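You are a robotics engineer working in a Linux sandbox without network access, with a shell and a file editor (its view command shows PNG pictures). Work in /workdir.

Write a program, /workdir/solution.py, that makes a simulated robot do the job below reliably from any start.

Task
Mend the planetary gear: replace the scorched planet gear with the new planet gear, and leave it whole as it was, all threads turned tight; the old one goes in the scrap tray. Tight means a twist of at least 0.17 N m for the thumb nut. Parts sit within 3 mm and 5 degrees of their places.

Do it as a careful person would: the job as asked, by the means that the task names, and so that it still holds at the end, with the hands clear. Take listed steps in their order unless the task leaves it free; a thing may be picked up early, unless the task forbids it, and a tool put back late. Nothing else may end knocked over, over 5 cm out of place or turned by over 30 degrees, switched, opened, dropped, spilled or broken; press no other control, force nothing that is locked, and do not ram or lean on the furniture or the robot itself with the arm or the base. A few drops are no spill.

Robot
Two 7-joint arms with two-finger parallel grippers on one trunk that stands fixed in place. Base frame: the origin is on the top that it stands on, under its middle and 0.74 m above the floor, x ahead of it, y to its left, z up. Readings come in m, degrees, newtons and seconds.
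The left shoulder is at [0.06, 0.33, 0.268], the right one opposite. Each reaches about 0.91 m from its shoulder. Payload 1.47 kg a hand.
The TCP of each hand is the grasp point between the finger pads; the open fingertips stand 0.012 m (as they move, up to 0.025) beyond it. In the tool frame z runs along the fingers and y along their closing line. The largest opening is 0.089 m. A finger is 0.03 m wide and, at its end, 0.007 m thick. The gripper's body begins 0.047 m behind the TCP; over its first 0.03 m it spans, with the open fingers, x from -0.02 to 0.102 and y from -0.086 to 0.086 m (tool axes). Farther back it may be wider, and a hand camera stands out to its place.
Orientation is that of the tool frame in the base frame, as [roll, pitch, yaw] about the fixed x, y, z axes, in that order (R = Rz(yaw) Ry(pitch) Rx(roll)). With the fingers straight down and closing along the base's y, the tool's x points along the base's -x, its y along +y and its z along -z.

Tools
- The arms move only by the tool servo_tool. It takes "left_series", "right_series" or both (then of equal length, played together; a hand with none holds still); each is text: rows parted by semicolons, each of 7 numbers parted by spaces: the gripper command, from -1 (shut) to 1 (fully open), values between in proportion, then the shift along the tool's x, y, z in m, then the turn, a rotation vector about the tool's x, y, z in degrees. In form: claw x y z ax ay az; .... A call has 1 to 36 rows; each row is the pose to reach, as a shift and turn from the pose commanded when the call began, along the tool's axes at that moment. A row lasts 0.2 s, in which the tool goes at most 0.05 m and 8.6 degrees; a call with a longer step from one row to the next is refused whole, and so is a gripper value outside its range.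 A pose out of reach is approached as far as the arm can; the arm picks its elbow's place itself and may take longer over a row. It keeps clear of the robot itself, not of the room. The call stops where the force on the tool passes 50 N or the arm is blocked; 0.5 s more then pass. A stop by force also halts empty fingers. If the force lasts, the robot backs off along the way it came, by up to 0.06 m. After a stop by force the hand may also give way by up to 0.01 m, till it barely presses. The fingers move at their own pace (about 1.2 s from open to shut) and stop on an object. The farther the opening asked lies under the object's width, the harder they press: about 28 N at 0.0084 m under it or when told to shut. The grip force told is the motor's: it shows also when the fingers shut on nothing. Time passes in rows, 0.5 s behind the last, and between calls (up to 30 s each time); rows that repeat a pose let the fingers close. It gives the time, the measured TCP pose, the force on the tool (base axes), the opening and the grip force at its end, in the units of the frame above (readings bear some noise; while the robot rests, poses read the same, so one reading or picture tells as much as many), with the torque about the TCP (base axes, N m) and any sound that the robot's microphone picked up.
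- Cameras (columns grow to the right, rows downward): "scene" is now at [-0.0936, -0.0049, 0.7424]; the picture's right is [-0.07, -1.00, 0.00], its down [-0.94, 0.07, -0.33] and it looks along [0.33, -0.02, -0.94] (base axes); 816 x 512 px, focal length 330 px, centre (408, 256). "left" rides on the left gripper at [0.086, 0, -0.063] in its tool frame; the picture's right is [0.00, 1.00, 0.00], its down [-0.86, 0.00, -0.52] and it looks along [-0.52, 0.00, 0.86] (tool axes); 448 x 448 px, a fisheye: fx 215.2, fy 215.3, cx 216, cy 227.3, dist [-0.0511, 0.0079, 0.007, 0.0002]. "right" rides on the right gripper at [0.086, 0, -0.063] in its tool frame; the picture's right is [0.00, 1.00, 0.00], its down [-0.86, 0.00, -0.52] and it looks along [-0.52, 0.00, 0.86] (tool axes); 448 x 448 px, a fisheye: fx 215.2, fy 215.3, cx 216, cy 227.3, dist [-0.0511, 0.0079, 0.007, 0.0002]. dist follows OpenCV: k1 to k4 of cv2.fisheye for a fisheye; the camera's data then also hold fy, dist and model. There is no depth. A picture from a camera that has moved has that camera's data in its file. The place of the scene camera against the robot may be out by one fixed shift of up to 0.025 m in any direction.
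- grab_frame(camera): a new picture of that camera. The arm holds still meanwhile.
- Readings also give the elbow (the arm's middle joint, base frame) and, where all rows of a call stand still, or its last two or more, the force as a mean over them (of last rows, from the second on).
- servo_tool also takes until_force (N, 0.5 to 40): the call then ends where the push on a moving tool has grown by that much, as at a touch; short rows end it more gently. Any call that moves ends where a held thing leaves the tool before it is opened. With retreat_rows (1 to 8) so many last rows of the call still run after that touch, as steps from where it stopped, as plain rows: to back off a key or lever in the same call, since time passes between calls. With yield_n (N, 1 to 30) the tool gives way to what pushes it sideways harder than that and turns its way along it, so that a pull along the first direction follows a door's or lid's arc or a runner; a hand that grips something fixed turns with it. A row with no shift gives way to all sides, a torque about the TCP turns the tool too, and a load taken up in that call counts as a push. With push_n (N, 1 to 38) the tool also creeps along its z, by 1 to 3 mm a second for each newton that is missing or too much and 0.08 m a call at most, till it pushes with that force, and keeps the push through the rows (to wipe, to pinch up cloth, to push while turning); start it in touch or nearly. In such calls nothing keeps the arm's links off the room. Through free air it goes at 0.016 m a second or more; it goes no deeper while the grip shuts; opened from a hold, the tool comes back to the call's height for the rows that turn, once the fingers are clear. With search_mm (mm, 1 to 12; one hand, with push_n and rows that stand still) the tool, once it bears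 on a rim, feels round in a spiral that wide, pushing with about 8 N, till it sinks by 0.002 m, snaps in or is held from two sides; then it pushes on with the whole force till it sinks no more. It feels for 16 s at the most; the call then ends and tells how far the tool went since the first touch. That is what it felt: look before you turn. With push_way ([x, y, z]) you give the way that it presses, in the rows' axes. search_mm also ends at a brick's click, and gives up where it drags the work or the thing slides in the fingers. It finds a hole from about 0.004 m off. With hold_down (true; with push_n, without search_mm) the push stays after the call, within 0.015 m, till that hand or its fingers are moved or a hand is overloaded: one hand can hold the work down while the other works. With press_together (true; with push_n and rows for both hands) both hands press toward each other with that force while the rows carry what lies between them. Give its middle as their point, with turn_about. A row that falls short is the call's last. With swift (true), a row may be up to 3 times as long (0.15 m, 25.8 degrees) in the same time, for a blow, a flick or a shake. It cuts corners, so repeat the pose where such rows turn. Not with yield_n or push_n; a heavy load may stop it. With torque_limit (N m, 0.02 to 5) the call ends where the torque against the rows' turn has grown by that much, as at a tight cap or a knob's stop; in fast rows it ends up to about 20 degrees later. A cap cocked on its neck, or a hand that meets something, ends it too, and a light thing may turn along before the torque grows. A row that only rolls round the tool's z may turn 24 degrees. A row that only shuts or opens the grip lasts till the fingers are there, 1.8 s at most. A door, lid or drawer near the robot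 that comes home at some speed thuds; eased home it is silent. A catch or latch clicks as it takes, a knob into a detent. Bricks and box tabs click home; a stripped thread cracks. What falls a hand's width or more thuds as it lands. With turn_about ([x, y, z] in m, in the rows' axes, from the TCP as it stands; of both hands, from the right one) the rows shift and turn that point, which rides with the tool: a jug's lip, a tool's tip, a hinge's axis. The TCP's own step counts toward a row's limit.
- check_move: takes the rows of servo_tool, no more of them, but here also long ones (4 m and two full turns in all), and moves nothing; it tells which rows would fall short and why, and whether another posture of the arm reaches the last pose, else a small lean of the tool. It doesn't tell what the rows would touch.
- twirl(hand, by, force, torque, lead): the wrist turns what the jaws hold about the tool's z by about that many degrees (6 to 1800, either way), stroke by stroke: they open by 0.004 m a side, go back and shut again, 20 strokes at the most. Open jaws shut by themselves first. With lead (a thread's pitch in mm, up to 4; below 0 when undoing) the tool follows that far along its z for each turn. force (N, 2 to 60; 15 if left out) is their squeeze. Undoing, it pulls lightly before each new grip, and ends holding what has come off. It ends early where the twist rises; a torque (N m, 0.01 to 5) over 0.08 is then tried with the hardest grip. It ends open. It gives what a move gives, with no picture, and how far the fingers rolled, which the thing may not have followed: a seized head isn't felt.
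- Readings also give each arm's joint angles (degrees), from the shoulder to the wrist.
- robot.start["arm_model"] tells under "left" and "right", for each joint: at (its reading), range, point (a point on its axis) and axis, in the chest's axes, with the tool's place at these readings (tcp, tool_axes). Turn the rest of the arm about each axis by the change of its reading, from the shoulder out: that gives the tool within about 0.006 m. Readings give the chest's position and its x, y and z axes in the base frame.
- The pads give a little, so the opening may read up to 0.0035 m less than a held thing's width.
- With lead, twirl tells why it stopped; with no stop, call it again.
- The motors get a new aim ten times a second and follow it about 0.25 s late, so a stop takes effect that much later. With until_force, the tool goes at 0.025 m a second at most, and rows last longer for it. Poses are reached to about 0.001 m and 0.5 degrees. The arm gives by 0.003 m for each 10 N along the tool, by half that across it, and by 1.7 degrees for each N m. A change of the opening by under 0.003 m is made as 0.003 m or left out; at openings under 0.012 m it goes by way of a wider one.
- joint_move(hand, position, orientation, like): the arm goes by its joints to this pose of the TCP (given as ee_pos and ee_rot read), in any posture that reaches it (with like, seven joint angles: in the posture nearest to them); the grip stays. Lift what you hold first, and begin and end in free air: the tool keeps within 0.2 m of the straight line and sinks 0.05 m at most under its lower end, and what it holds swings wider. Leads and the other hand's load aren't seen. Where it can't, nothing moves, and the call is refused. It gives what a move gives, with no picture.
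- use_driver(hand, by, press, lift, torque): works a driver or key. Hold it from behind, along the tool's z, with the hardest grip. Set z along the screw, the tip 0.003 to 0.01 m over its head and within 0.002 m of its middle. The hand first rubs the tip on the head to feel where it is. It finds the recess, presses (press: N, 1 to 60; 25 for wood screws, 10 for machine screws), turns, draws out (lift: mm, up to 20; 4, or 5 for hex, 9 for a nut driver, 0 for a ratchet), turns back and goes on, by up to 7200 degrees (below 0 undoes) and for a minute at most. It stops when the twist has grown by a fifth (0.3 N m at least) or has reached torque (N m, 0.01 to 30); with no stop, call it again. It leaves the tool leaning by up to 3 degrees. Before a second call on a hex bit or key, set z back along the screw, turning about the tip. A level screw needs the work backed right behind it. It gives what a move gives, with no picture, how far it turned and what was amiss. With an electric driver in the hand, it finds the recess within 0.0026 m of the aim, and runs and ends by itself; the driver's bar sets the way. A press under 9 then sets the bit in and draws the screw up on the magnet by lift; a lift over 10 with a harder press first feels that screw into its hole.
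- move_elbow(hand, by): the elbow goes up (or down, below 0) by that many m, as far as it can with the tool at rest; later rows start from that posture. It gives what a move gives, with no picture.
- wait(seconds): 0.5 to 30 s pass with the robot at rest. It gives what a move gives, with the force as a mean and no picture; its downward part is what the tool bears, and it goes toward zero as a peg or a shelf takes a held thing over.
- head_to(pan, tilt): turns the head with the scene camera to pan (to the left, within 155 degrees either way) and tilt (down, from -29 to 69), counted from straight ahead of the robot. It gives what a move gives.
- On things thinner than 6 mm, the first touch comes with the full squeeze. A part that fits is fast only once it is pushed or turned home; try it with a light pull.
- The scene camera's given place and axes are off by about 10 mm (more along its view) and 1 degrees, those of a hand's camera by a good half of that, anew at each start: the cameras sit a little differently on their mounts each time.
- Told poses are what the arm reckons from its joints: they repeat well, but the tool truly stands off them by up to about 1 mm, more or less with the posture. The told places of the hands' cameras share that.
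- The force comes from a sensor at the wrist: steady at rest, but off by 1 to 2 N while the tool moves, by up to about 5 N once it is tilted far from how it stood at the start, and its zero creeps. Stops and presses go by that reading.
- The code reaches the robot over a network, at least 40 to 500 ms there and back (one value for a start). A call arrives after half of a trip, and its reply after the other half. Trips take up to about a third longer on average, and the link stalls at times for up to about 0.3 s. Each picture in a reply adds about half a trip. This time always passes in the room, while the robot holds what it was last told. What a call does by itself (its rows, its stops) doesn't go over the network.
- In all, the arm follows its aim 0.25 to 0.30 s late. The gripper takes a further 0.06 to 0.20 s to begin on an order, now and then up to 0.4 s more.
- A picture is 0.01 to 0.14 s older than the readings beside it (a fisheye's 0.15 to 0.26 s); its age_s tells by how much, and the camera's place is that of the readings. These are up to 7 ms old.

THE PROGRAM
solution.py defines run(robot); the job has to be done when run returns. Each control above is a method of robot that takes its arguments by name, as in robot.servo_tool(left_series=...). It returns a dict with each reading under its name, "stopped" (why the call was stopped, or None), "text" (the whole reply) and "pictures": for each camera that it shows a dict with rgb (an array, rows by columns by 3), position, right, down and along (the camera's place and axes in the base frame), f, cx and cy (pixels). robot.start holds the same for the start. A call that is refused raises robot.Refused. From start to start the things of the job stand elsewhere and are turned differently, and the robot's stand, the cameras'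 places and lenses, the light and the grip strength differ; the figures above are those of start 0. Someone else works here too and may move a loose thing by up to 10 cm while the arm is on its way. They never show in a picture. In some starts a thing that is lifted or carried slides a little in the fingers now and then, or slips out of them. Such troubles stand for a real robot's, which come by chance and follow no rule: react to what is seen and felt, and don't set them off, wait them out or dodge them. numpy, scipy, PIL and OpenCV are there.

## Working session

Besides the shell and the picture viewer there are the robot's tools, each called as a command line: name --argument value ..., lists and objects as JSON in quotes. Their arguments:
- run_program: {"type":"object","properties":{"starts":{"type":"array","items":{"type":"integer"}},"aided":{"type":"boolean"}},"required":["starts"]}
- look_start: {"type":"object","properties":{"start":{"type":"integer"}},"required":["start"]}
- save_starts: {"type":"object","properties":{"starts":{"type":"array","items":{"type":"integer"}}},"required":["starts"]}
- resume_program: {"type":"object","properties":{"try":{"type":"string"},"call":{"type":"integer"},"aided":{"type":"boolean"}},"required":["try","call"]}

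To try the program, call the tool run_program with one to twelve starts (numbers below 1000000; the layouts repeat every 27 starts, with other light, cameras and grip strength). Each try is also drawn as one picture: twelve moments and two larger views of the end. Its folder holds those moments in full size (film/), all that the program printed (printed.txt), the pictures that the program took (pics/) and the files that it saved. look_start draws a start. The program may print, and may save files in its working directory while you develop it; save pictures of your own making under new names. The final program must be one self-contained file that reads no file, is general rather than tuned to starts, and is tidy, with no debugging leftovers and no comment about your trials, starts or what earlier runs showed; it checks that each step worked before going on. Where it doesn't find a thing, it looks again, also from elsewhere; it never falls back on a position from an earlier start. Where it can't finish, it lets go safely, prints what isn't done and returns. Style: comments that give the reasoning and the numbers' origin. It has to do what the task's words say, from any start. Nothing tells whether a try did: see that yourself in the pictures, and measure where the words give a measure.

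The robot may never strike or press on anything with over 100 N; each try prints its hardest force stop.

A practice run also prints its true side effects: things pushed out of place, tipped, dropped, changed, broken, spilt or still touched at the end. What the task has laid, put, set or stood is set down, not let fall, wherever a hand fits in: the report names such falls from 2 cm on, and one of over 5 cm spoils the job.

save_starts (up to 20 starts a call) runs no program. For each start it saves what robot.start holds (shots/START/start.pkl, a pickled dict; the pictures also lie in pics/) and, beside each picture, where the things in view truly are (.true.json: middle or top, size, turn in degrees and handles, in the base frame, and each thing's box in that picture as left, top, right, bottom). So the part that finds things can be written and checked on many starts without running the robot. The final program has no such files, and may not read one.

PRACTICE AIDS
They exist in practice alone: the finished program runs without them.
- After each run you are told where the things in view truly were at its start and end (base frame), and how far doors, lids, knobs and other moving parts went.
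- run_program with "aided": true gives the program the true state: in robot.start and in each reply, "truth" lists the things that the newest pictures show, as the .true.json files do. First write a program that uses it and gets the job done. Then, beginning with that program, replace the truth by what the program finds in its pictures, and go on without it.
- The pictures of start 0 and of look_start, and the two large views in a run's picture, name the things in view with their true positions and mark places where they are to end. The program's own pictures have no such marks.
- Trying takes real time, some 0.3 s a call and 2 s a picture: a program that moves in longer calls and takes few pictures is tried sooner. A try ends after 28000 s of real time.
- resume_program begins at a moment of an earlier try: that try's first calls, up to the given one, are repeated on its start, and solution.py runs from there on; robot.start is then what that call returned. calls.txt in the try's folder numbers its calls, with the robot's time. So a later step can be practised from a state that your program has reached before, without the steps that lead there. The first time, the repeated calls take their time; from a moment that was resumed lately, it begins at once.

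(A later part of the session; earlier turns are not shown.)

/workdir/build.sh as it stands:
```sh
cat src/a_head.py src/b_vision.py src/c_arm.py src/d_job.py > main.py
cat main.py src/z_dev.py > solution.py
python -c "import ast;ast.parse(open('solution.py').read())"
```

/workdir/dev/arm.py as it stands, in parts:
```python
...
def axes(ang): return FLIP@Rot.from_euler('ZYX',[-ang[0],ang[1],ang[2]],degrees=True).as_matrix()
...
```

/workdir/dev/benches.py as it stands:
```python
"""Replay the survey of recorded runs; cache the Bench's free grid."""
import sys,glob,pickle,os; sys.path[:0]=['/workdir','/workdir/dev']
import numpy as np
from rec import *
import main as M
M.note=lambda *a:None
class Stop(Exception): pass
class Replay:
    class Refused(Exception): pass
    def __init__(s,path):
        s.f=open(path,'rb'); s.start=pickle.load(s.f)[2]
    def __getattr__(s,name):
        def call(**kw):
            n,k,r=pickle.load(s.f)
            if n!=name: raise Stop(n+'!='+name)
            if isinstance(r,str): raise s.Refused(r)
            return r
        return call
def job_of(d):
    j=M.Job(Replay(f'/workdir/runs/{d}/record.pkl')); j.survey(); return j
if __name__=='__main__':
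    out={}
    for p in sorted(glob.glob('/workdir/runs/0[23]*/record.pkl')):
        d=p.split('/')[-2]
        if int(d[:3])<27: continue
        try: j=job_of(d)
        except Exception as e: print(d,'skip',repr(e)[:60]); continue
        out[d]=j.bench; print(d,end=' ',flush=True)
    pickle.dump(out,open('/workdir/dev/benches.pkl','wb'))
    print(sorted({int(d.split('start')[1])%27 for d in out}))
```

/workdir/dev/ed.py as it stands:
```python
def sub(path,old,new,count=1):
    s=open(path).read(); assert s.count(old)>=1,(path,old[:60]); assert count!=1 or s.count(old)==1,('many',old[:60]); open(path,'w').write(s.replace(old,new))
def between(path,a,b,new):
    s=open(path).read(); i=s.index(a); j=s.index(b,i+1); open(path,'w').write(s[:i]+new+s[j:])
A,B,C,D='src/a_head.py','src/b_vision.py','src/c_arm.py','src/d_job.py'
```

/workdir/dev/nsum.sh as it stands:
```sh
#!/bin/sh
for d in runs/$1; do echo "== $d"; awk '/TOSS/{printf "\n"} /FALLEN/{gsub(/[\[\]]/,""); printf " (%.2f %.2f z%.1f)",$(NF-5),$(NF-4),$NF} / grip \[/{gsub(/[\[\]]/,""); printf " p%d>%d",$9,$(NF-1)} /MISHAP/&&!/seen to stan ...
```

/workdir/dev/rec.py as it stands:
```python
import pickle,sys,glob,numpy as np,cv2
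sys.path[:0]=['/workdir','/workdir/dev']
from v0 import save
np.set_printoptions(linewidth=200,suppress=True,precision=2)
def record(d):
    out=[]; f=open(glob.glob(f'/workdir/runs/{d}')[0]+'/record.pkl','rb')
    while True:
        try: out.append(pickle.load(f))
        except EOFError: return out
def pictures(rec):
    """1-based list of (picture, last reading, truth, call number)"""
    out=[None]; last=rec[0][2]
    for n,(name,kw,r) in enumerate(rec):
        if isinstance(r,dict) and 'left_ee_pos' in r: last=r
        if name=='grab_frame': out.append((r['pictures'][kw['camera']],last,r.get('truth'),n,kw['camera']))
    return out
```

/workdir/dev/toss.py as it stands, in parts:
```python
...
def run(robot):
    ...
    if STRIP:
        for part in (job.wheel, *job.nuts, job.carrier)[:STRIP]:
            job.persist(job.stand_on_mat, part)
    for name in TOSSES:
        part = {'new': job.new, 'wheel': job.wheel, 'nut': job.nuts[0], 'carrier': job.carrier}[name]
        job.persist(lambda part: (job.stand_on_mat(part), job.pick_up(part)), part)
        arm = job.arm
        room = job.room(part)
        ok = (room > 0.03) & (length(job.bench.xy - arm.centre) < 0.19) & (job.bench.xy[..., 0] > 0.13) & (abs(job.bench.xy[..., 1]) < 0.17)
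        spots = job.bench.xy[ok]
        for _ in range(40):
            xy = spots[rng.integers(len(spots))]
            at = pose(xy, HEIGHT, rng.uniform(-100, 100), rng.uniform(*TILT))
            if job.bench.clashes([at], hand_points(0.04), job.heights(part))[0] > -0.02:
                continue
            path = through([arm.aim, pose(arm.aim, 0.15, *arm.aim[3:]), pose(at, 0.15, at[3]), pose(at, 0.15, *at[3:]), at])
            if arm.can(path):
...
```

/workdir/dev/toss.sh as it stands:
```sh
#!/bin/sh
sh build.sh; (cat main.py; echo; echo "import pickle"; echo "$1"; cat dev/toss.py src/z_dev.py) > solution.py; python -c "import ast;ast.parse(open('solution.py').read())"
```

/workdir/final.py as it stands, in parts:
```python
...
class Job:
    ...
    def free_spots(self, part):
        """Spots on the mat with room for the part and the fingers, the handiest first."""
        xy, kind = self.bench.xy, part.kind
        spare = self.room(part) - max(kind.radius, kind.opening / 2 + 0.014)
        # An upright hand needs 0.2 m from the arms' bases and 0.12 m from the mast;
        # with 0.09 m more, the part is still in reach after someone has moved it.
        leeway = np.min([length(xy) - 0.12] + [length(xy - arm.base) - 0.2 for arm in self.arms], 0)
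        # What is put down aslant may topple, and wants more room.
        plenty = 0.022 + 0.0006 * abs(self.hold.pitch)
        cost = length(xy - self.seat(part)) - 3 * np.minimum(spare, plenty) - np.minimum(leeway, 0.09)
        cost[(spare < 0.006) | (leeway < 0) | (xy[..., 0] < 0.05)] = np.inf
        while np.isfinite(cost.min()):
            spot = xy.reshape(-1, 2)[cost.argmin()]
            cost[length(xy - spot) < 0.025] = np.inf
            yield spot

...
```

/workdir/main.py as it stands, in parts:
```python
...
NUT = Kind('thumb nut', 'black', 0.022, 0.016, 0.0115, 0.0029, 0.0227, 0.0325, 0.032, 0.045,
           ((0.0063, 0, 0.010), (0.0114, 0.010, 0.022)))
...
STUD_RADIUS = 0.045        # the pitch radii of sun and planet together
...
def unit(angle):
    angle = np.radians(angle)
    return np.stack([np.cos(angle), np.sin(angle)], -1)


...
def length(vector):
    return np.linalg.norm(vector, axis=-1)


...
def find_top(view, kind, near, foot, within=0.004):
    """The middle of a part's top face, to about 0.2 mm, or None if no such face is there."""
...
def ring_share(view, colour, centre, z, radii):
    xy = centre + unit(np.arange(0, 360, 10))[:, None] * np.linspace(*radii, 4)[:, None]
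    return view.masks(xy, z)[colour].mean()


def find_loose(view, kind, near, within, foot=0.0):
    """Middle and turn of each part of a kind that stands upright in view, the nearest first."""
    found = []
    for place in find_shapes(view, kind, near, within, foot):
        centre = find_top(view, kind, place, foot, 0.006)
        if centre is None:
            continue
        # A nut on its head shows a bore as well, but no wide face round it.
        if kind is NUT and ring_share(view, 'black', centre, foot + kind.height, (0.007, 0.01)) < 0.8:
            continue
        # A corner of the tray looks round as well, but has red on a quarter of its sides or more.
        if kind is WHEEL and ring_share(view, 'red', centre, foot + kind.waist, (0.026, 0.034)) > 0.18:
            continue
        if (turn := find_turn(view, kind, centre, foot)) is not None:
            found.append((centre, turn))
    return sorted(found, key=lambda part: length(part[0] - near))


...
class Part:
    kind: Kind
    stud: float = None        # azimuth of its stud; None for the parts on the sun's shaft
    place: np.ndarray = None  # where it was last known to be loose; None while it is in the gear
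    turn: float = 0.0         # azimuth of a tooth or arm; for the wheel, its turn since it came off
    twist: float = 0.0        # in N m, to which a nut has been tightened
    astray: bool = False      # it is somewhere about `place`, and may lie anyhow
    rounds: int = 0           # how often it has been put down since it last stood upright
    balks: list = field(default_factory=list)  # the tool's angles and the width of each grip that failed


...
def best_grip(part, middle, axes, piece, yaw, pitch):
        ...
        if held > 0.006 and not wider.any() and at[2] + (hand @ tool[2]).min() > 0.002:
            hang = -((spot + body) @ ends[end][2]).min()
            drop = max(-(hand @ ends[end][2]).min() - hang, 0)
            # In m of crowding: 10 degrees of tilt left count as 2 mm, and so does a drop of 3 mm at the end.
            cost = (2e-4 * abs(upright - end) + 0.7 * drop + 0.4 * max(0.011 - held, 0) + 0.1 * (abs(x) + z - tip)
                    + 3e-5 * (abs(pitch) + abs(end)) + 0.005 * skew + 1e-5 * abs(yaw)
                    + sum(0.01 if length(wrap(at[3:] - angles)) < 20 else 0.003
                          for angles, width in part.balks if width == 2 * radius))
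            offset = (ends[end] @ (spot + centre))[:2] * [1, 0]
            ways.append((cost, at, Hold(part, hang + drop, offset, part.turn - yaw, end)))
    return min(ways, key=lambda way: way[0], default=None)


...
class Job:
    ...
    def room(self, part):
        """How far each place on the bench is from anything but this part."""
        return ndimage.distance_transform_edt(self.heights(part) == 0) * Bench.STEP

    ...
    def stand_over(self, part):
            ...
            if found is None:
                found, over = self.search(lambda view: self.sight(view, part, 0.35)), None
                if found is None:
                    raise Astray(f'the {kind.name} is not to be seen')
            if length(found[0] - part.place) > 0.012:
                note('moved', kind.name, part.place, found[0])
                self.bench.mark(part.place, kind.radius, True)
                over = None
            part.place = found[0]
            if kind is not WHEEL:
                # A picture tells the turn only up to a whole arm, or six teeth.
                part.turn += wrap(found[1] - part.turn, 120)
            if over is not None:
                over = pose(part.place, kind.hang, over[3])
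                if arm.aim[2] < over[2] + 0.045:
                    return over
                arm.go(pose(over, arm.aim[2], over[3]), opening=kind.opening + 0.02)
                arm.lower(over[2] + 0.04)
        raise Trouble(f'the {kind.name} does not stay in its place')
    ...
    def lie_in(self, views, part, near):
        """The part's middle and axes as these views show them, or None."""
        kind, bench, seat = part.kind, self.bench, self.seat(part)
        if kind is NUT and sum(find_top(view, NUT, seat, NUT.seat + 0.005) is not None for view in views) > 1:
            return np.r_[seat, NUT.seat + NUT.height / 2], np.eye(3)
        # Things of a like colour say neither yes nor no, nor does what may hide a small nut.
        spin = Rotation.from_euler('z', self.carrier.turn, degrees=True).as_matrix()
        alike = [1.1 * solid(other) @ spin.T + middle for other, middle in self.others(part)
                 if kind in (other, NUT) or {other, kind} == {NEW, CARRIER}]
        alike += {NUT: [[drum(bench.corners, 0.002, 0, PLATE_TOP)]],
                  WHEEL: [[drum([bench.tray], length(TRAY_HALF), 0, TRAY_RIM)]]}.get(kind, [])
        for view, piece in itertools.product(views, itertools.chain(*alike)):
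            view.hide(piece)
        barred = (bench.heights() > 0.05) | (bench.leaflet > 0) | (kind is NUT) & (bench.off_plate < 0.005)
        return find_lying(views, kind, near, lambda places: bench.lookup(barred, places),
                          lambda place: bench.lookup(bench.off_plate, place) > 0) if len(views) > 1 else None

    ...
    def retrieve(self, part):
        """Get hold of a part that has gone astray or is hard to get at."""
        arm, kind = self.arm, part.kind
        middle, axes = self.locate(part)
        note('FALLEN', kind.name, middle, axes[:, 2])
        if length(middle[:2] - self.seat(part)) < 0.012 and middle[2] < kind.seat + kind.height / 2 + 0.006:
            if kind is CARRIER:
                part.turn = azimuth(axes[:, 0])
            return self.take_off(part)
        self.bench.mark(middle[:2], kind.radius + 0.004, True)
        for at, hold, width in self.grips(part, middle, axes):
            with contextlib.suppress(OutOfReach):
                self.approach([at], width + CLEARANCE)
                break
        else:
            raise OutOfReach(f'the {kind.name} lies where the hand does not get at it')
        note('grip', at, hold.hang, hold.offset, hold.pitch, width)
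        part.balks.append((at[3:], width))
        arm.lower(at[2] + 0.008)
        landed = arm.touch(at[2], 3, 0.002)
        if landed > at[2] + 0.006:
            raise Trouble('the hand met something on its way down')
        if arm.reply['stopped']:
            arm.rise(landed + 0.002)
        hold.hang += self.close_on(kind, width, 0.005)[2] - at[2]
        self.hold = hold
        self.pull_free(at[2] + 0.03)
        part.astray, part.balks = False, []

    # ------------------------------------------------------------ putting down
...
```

```bash
cd /workdir && cp old/src_v8/* src/ && cat > /tmp/e.py <<'E'
import sys; sys.path.insert(0,'dev')
from ed import *
sub(D,"""    balks: list = field""","""    rounds: int = 0           # how often it has been picked up askew since it last stood upright
    balks: list = field""")
sub(D,"""            offset = (ends[end] @""","""            # A nut topples from 24 degrees on, and falls back as it lay unless it is turned by over 60.
            cost += 0.01 * (kind is NUT and abs(upright - end) > 20 and abs(end - pitch) < 65)
            offset = (ends[end] @""")
sub(D,"""        part.astray, part.balks = False, []
""","""        part.astray, part.balks, part.rounds = False, [], part.rounds + (axes[2, 2] < 0.9)
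""")
sub(D,"""        # What is put down aslant may topple, and wants more room.
        plenty = 0.022 + 0.0006 * abs(self.hold.pitch)
""","""        # What is put down aslant may topple, and the hand then needs room all round to right it.
        plenty = 0.022 + 0.0006 * abs(self.hold.pitch) + 0.03 * part.rounds * (kind is NUT)
""")
sub(D,"""        part.place = found[0]

    def tray_poses""","""        part.place, part.rounds = found[0], 0

    def tray_poses""")
sub(D,"""        if kind is NUT and sum(find_top(view, NUT, seat, NUT.seat + 0.005) is not None for view in views) > 1:
            return np.r_[seat, NUT.seat + NUT.height / 2], np.eye(3)
""","""        if kind is NUT and length(seat - near) < 0.05:
            # It may be perched on its stud, 5 mm up. Two views must show its bore and the face round that.
            tops = [(view, find_top(view, NUT, seat, NUT.seat + 0.005, 0.002)) for view in views]
            if sum(top is not None and shows_face(view, top, NUT.seat + 0.005) for view, top in tops) > 1:
                return np.r_[seat, NUT.seat + NUT.height / 2], np.eye(3)
""")
sub(B,"""def find_loose(""",'''def shows_face(view, bore, foot):
    """Whether a nut's wide top face lies round this dark spot."""
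    return ring_share(view, 'black', bore, foot + NUT.height, (0.007, 0.01)) >= 0.8


def find_loose(''')
sub(B,"if kind is NUT and ring_share(view, 'black', centre, foot + kind.height, (0.007, 0.01)) < 0.8:","if kind is NUT and not shows_face(view, centre, foot):")
E
python /tmp/e.py && sh build.sh && cat > /tmp/tp.py <<'E'
import sys,glob; sys.path[:0]=['/workdir','/workdir/dev']
from benches import *
from main import *
fs=M.find_studs; tot=[]
def hook(views,c):
    st=fs(views,c); row=[]
    for s in st:
        seat=c+STUD_RADIUS*unit(s)
        row.append(sum((t:=find_top(v,NUT,seat,NUT.seat,0.002)) is not None and shows_face(v,t,NUT.seat) for v in views))
    tot.append(row); return st
M.find_studs=hook
for p in sorted(glob.glob('/workdir/runs/04[45]*/record.pkl')): job_of(p.split('/')[-2])
print(tot)
E
python /tmp/tp.py
```

```text
[[np.int64(8), np.int64(11), np.int64(8)], [np.int64(9), np.int64(11), np.int64(9)], [np.int64(9), np.int64(11), np.int64(9)], [np.int64(8), np.int64(11), np.int64(9)], [np.int64(11), np.int64(5), np.int64(11)], [np.int64(11), np.int64(7), np.int64(11)], [np.int64(11), np.int64(7), np.int64(11)], [np.int64(8), np.int64(11), np.int64(8)], [np.int64(8), np.int64(11), np.int64(8)], [np.int64(11), np.int64(7), np.int64(11)], [np.int64(11), np.int64(7), np.int64(11)], [np.int64(11), np.int64(7), np.int64(11)], [np.int64(10), np.int64(7), np.int64(10)], [np.int64(11), np.int64(5), np.int64(10)], [np.int64(11), np.int64(7), np.int64(11)], [np.int64(11), np.int64(7), np.int64(11)], [np.int64(9), np.int64(11), np.int64(9)], [np.int64(11), np.int64(6), np.int64(10)], [np.int64(11), np.int64(5), np.int64(11)], [np.int64(8), np.int64(11), np.int64(9)]]
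```

```bash
cd /workdir && sh dev/toss.sh "SEED=11; STRIP=2; TOSSES=['nut']*6; HEIGHT=0.042; TILT=(33,55)" && sed -i 's/(job.bench.xy\[..., 0\] > 0.13) \& (abs(job.bench.xy\[..., 1\]) < 0.17)/(job.bench.xy[..., 0] > 0.24)/; s/arm.centre) < 0.19)/arm.centre) < 0.23)/' solution.py; mkdir -p old/src_v9 && cp src/* old/src_v9/
```

```text
(no output)
```

run_program --starts '[10,12,9,1]' --aided true

```text
start 10: the program ran to its end; ended at 1537 s after 1067 calls; force stops 0; side effects: none; picture: runs/047_start10/film.png
truly, at the start (base frame, m): ring gear middle [0.145, 0.015, 0.022], turned -180.0 degrees; planet gear middle [0.1, 0.015, 0.026], turned -170.0 degrees; planet gear middle [0.168, -0.024, 0.026], turned -50.0 degrees; planet gear middle [0.292, 0.029, 0.012], turned 80.0 degrees; sun gear middle [0.145, 0.015, 0.045], turned -180.0 degrees; planet carrier middle [0.134, 0.015, 0.049], turned 90.0 degrees; thumb nut middle [0.1, 0.015, 0.056], turned 90.0 degrees; thumb nut middle [0.167, -0.024, 0.056], turned 90.0 degrees; thumb nut middle [0.168, 0.054, 0.056], turned 90.0 degrees; hand wheel middle [0.145, 0.015, 0.078], turned -180.0 degrees; scorched planet gear middle [0.167, 0.054, 0.026], turned 70.0 degrees; scrap top [0.175, 0.186, 0.004], turned -78.0 degrees; scrap tray middle [0.175, 0.186, 0.012], turned -78.0 degrees
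truly, at the end (base frame, m): ring gear middle [0.145, 0.015, 0.022], turned -180.0 degrees; planet gear middle [0.1, 0.015, 0.026], turned -170.0 degrees; planet gear middle [0.168, -0.024, 0.026], turned -50.0 degrees; planet gear middle [0.292, 0.029, 0.012], turned 80.0 degrees; sun gear middle [0.145, 0.015, 0.045], turned -180.0 degrees; planet carrier middle [0.134, 0.015, 0.049], turned 90.0 degrees; thumb nut middle [0.1, 0.015, 0.056], turned 90.0 degrees; thumb nut middle [0.167, -0.024, 0.056], turned 90.0 degrees; thumb nut middle [0.263, -0.146, 0.011], turned -105.0 degrees; hand wheel middle [0.297, -0.052, 0.014], turned -180.0 degrees; scorched planet gear middle [0.167, 0.054, 0.026], turned 70.0 degrees; scrap top [0.175, 0.186, 0.004], turned -78.0 degrees; wheel middle [0.206, -0.81, 0.025], turned 180.0 degrees; robot chassis middle [0.152, -0.945, 0.03], turned 90.0 degrees; spacer middle [0.195, -0.74, 0.027], turned 90.0 degrees; wheel chock middle [0.205, -0.81, 0.004], turned 90.0 degrees

start 12: the program ran to its end; ended at 1848 s after 1235 calls; force stops 0; side effects: none; picture: runs/047_start12/film.png
truly, at the start (base frame, m): ring gear middle [0.145, -0.085, 0.022], turned -180.0 degrees; planet gear middle [0.1, -0.085, 0.026], turned -170.0 degrees; planet gear middle [0.168, -0.124, 0.026], turned -50.0 degrees; planet gear middle [0.245, 0.072, 0.012], turned -49.0 degrees; sun gear middle [0.145, -0.085, 0.045], turned -180.0 degrees; planet carrier middle [0.134, -0.085, 0.049], turned 90.0 degrees; thumb nut middle [0.1, -0.085, 0.056], turned 90.0 degrees; thumb nut middle [0.167, -0.124, 0.056], turned 90.0 degrees; thumb nut middle [0.168, -0.046, 0.056], turned 90.0 degrees; hand wheel middle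 [0.145, -0.085, 0.078], turned -180.0 degrees; scorched planet gear middle [0.167, -0.046, 0.026], turned 70.0 degrees; scrap top [0.22, 0.19, 0.004], turned 90.0 degrees; scrap tray middle [0.22, 0.19, 0.012], turned 90.0 degrees
truly, at the end (base frame, m): ring gear middle [0.145, -0.085, 0.022], turned -180.0 degrees; planet gear middle [0.1, -0.085, 0.026], turned -170.0 degrees; planet gear middle [0.168, -0.124, 0.026], turned -50.0 degrees; planet gear middle [0.245, 0.072, 0.012], turned -49.0 degrees; sun gear middle [0.145, -0.085, 0.045], turned -180.0 degrees; planet carrier middle [0.134, -0.085, 0.049], turned 90.0 degrees; thumb nut middle [0.1, -0.085, 0.056], turned 90.0 degrees; thumb nut middle [0.167, -0.124, 0.056], turned 90.0 degrees; thumb nut middle [0.297, -0.001, 0.011], turned -45.0 degrees; hand wheel middle [0.296, -0.085, 0.014], turned 180.0 degrees; scorched planet gear middle [0.167, -0.046, 0.026], turned 70.0 degrees; scrap top [0.22, 0.19, 0.004], turned 90.0 degrees; wheel middle [0.206, -0.91, 0.025], turned 180.0 degrees; spacer middle [0.195, -0.84, 0.027], turned 90.0 degrees; spacer middle [0.195, -0.8, 0.027], turned 90.0 degrees; spacer middle [0.195, -0.76, 0.027], turned 90.0 degrees

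start 9: the program ran to its end; ended at 1163 s after 775 calls; force stops 0; side effects: none; picture: runs/047_start9/film.png
truly, at the start (base frame, m): ring gear middle [0.155, 0.035, 0.022], turned 0.0 degrees; planet gear middle [0.2, 0.035, 0.026], turned 10.0 degrees; planet gear middle [0.132, 0.074, 0.026], turned 130.0 degrees; planet gear middle [0.177, -0.119, 0.012], turned -37.0 degrees; sun gear middle [0.155, 0.035, 0.045], turned 0.0 degrees; planet carrier middle [0.166, 0.035, 0.049], turned -90.0 degrees; thumb nut middle [0.2, 0.035, 0.056], turned -90.0 degrees; thumb nut middle [0.133, 0.074, 0.056], turned -90.0 degrees; thumb nut middle [0.132, -0.004, 0.056], turned -90.0 degrees; hand wheel middle [0.155, 0.035, 0.078], turned 0.0 degrees; scorched planet gear middle [0.133, -0.004, 0.026], turned -110.0 degrees; scrap top [0.033, -0.184, 0.004], turned -98.0 degrees; leaflet middle [0.459, -0.041, 0.133], turned -84.0 degrees
truly, at the end (base frame, m): ring gear middle [0.155, 0.035, 0.022], turned 0.0 degrees; planet gear middle [0.2, 0.035, 0.026], turned 10.0 degrees; planet gear middle [0.132, 0.074, 0.026], turned 130.0 degrees; planet gear middle [0.177, -0.119, 0.012], turned -37.0 degrees; sun gear middle [0.155, 0.035, 0.045], turned 0.0 degrees; planet carrier middle [0.166, 0.035, 0.049], turned -90.0 degrees; thumb nut middle [0.2, 0.035, 0.056], turned -90.0 degrees; thumb nut middle [0.133, 0.074, 0.056], turned -90.0 degrees; thumb nut middle [0.242, 0.231, 0.011], turned 37.0 degrees; hand wheel middle [0.267, -0.113, 0.014], turned 0.0 degrees; scorched planet gear middle [0.132, -0.004, 0.026], turned -110.0 degrees; scrap top [0.033, -0.184, 0.004], turned -98.0 degrees; leaflet middle [0.419, -0.935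, 0.133], turned -90.0 degrees; vacuum gauge middle [0.21, -0.81, 0.018], turned -90.0 degrees; wheel middle [0.094, 0.86, 0.025], turned 0.0 degrees; spacer middle [0.105, 0.79, 0.027], turned -90.0 degrees

start 1: the program ran to its end; ended at 1198 s after 787 calls; force stops 0; side effects: none; picture: runs/047_start1/film.png
truly, at the start (base frame, m): ring gear middle [0.145, 0.065, 0.022], turned -180.0 degrees; planet gear middle [0.1, 0.065, 0.026], turned -170.0 degrees; planet gear middle [0.168, 0.026, 0.026], turned -50.0 degrees; planet gear middle [0.2, 0.224, 0.012], turned -124.0 degrees; sun gear middle [0.145, 0.065, 0.045], turned -180.0 degrees; planet carrier middle [0.134, 0.065, 0.049], turned 90.0 degrees; thumb nut middle [0.1, 0.065, 0.056], turned 90.0 degrees; thumb nut middle [0.167, 0.026, 0.056], turned 90.0 degrees; thumb nut middle [0.168, 0.104, 0.056], turned 90.0 degrees; hand wheel middle [0.145, 0.065, 0.078], turned -180.0 degrees; scorched planet gear middle [0.167, 0.104, 0.026], turned 70.0 degrees; scrap top [0.22, 0.34, 0.004], turned 90.0 degrees; scrap tray middle [0.22, 0.34, 0.012], turned 90.0 degrees
truly, at the end (base frame, m): ring gear middle [0.144, 0.065, 0.022], turned 179.0 degrees; planet gear middle [0.1, 0.065, 0.026], turned -172.0 degrees; planet gear middle [0.167, 0.026, 0.026], turned -54.0 degrees; planet gear middle [0.2, 0.224, 0.012], turned -124.0 degrees; sun gear middle [0.145, 0.065, 0.045], turned -178.0 degrees; planet carrier middle [0.134, 0.065, 0.049], turned 90.0 degrees; thumb nut middle [0.1, 0.065, 0.056], turned 90.0 degrees; thumb nut middle [0.167, 0.026, 0.056], turned 90.0 degrees; thumb nut middle [0.248, 0.063, 0.011], turned -159.0 degrees; hand wheel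 middle [0.307, 0.067, 0.014], turned -178.0 degrees; scorched planet gear middle [0.167, 0.104, 0.026], turned 69.0 degrees; scrap top [0.22, 0.34, 0.004], turned 90.0 degrees; robot chassis middle [0.152, -0.895, 0.03], turned 90.0 degrees; wheel middle [0.206, -0.76, 0.025], turned 180.0 degrees; wheel middle [0.206, -1.03, 0.025], turned 0.0 degrees; gear motor middle [0.285, -0.757, 0.01], turned -90.0 degrees
```

```bash
cd /workdir && sh dev/nsum.sh '047_*'
```

```text
== runs/047_start1

 (0.27 -0.07 z0.4) p38>-25 (0.26 -0.12 z1.0) p0>0 OK 82s
 (0.31 0.22 z0.0) p50>-25 (0.29 0.15 z1.0) p0>0 OK 88s
 (0.32 0.17 z0.4) p50>-13 OK 41s
 (0.30 -0.03 z0.0) p50>-25 {the fingers are empty')} (0.25 0.06 z0.0) p-12>60 {the hand met something on it} (0.25 0.06 z0.0) p50>-25 {the hand met something on it} (0.25 0.06 z0.0) p12>60 {the hand met something on it} (0.25 0.06 z0.0) p-12>60 {the hand met something on it} (0.25 0.06 z0.0) p50>-25 {the hand met something on it} (0.25 0.06 z0.0) p12>60 {the hand met something on it} (0.25 0.06 z0.0) p-12>60 {the hand met something on it} (0.25 0.06 z0.0) p12>-42 {the hand met something on it} (0.25 0.06 z0.0) p12>-42 {the hand met something on it} (0.25 0.06 z0.0) p-12>-25 {the hand met something on it} (0.25 0.06 z0.0) p-12>60 {the hand met something on it} (0.25 0.06 z0.0) p12>-42 {the hand met something on it} (0.25 0.06 z0.0) p50>-25 {the hand met something on it} (0.25 0.06 z0.0) p12>-42 {the hand met something on it} (0.25 0.06 z0.0) p50>-25 {the hand met something on it} (0.25 0.06 z0.0) p-12>-25 {the hand met something on it} (0.25 0.06 z0.0) p12>60 {the hand met something on it} (0.25 0.06 z0.0) p-12>60 {the hand met something on it} (0.25 0.06 z0.0) p-12>60 {the hand met something on it} !!1190s c784 p127 FAILED Trouble('the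 hand met something on its way down')
== runs/047_start10

 (0.29 -0.10 z-1.0) p-12>60 (0.23 -0.18 z0.4) p-12>51 (0.23 -0.21 z1.0) p0>0 {the fingers are empty')} (0.16 -0.24 z0.0) p50>60 (0.23 -0.21 z0.0) p50>-25 (0.23 -0.21 z1.0) p0>0 OK 426s
 (0.31 0.15 z0.0) p-12>60 (0.24 -0.18 z1.0) p0>0 OK 113s
 (0.26 0.17 z-1.0) p-12>60 (0.24 -0.18 z0.4) p-12>51 (0.22 -0.21 z1.0) p0>0 OK 164s
 (0.28 -0.13 z0.0) p50>-25 (0.29 0.12 z1.0) p0>0 OK 102s
 (0.26 0.20 z0.4) p38>-25 (0.26 -0.16 z1.0) p0>0 OK 110s
 (0.30 -0.12 z0.0) p60>-30 (0.26 -0.17 z1.0) p0>0 {the arm fell short of its ai} OK 173s
== runs/047_start12

 (0.31 0.03 z0.4) p50>-13 OK 53s
 (0.32 -0.21 z0.0) p-12>60 (0.29 0.00 z1.0) p0>0 OK 85s
 (0.30 -0.13 z0.0) p12>60 (0.30 -0.01 z0.0) p0>60 (0.30 -0.01 z0.0) p12>60 (0.30 -0.01 z0.0) p12>60 (0.30 -0.01 z0.0) p12>60 (0.30 -0.01 z0.0) p12>60 (0.30 -0.01 z0.0) p0>60 (0.31 -0.01 z0.0) p12>60 (0.30 -0.01 z0.0) p12>60 (0.30 -0.01 z0.0) p12>60 (0.30 -0.01 z0.0) p12>60 (0.30 -0.01 z0.0) p12>60 (0.30 -0.01 z0.0) p12>60 (0.30 -0.01 z0.0) p0>60 (0.30 -0.01 z0.0) p12>60 (0.30 -0.01 z0.0) p12>60 {the fingers are empty')} (0.27 0.05 z0.4) p25>-38 (0.15 0.07 z-1.0) p-12>60 (0.29 0.01 z0.4) p0>60 (0.30 -0.00 z1.0) p12>12 OK 982s
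 (0.34 -0.19 z0.0) p50>-25 (0.15 0.07 z1.0) p0>0 OK 84s
 (0.31 0.07 z-1.0) p-12>60 (0.28 0.01 z0.4) p0>60 (0.30 -0.00 z1.0) p0>0 OK 129s
 (0.29 0.03 z-1.0) p-12>60 (0.29 0.01 z0.4) p0>60 (0.30 -0.00 z1.0) p0>0 OK 128s
== runs/047_start9

 (0.26 0.03 z0.0) p50>60 {the hand met something on it} (0.26 0.03 z0.4) p25>-38 (0.24 0.23 z0.0) p-12>60 (0.34 0.33 z1.0) p0>0 OK 202s
 (0.29 -0.03 z0.0) p0>60 (0.24 0.23 z0.4) p-12>51 (0.35 0.32 z1.0) p0>0 OK 157s
 (0.30 0.12 z0.0) p-12>60 (0.25 0.25 z1.0) p0>0 OK 113s
 (0.29 0.12 z0.4) p-12>51 (0.28 -0.24 z1.0) p0>0 OK 83s
 (0.24 0.20 z0.0) p50>-25 (0.25 0.22 z1.0) p0>0 OK 86s
 (0.30 0.14 z0.0) p0>60 (0.24 0.23 z0.0) p50>-25 (0.24 0.24 z1.0) p0>0 OK 131s
```

```bash
cd /workdir && ls && wc -l src/*.py && cat build.sh && cat dev/final.py
```

```text
build.sh
dev
final.py
main.py
old
pics
runs
shots
solution.py
src
start0
tool_over.py
  137 src/a_head.py
  498 src/b_vision.py
  322 src/c_arm.py
  899 src/d_job.py
   67 src/z_dev.py
 1923 total
cat src/a_head.py src/b_vision.py src/c_arm.py src/d_job.py > main.py
cat main.py src/z_dev.py > solution.py
python -c "import ast;ast.parse(open('solution.py').read())"
"""main.py without the note() calls -> final.py; lists unused names."""
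import ast,re
src=open('main.py').read(); lines=src.split('\n'); drop=set()
for n in ast.walk(ast.parse(src)):
    if isinstance(n,ast.Expr) and isinstance(n.value,ast.Call) and getattr(n.value.func,'id','')=='note': drop|=set(range(n.lineno-1,n.end_lineno))
out='\n'.join(l for k,l in enumerate(lines) if k not in drop).rstrip('\n')+'\n'
tree=ast.parse(out); open('final.py','w').write(out)
assert 'note(' not in out
for f in ast.walk(tree):
    if isinstance(f,ast.FunctionDef):
        st={n.id for n in ast.walk(f) if isinstance(n,ast.Name) and isinstance(n.ctx,ast.Store)}|{a.arg for a in f.args.args}
        ld={n.id for n in ast.walk(f) if isinstance(n,ast.Name) and isinstance(n.ctx,ast.Load)}
        if st-ld-{'_'}: print('unused in',f.name,st-ld-{'_'})
        if len(re.findall(r'\b'+f.name+r'\b',out))<2: print('never called',f.name)
for n in tree.body:
    names=[t.id for x in getattr(n,'targets',[]) for t in ast.walk(x) if isinstance(t,ast.Name)]+[(a.asname or a.name) for a in getattr(n,'names',[])]
    for name in names:
        if len(re.findall(r'\b'+name+r'\b',out))<2: print('unused global',name)
for a in {n.attr for n in ast.walk(tree) if isinstance(n,ast.Attribute) and isinstance(n.ctx,ast.Store)}-{n.attr for n in ast.walk(tree) if isinstance(n,ast.Attribute) and isinstance(n.ctx,ast.Load)}: print('attr never read',a)
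print(len(out.split('\n')),'lines')
```

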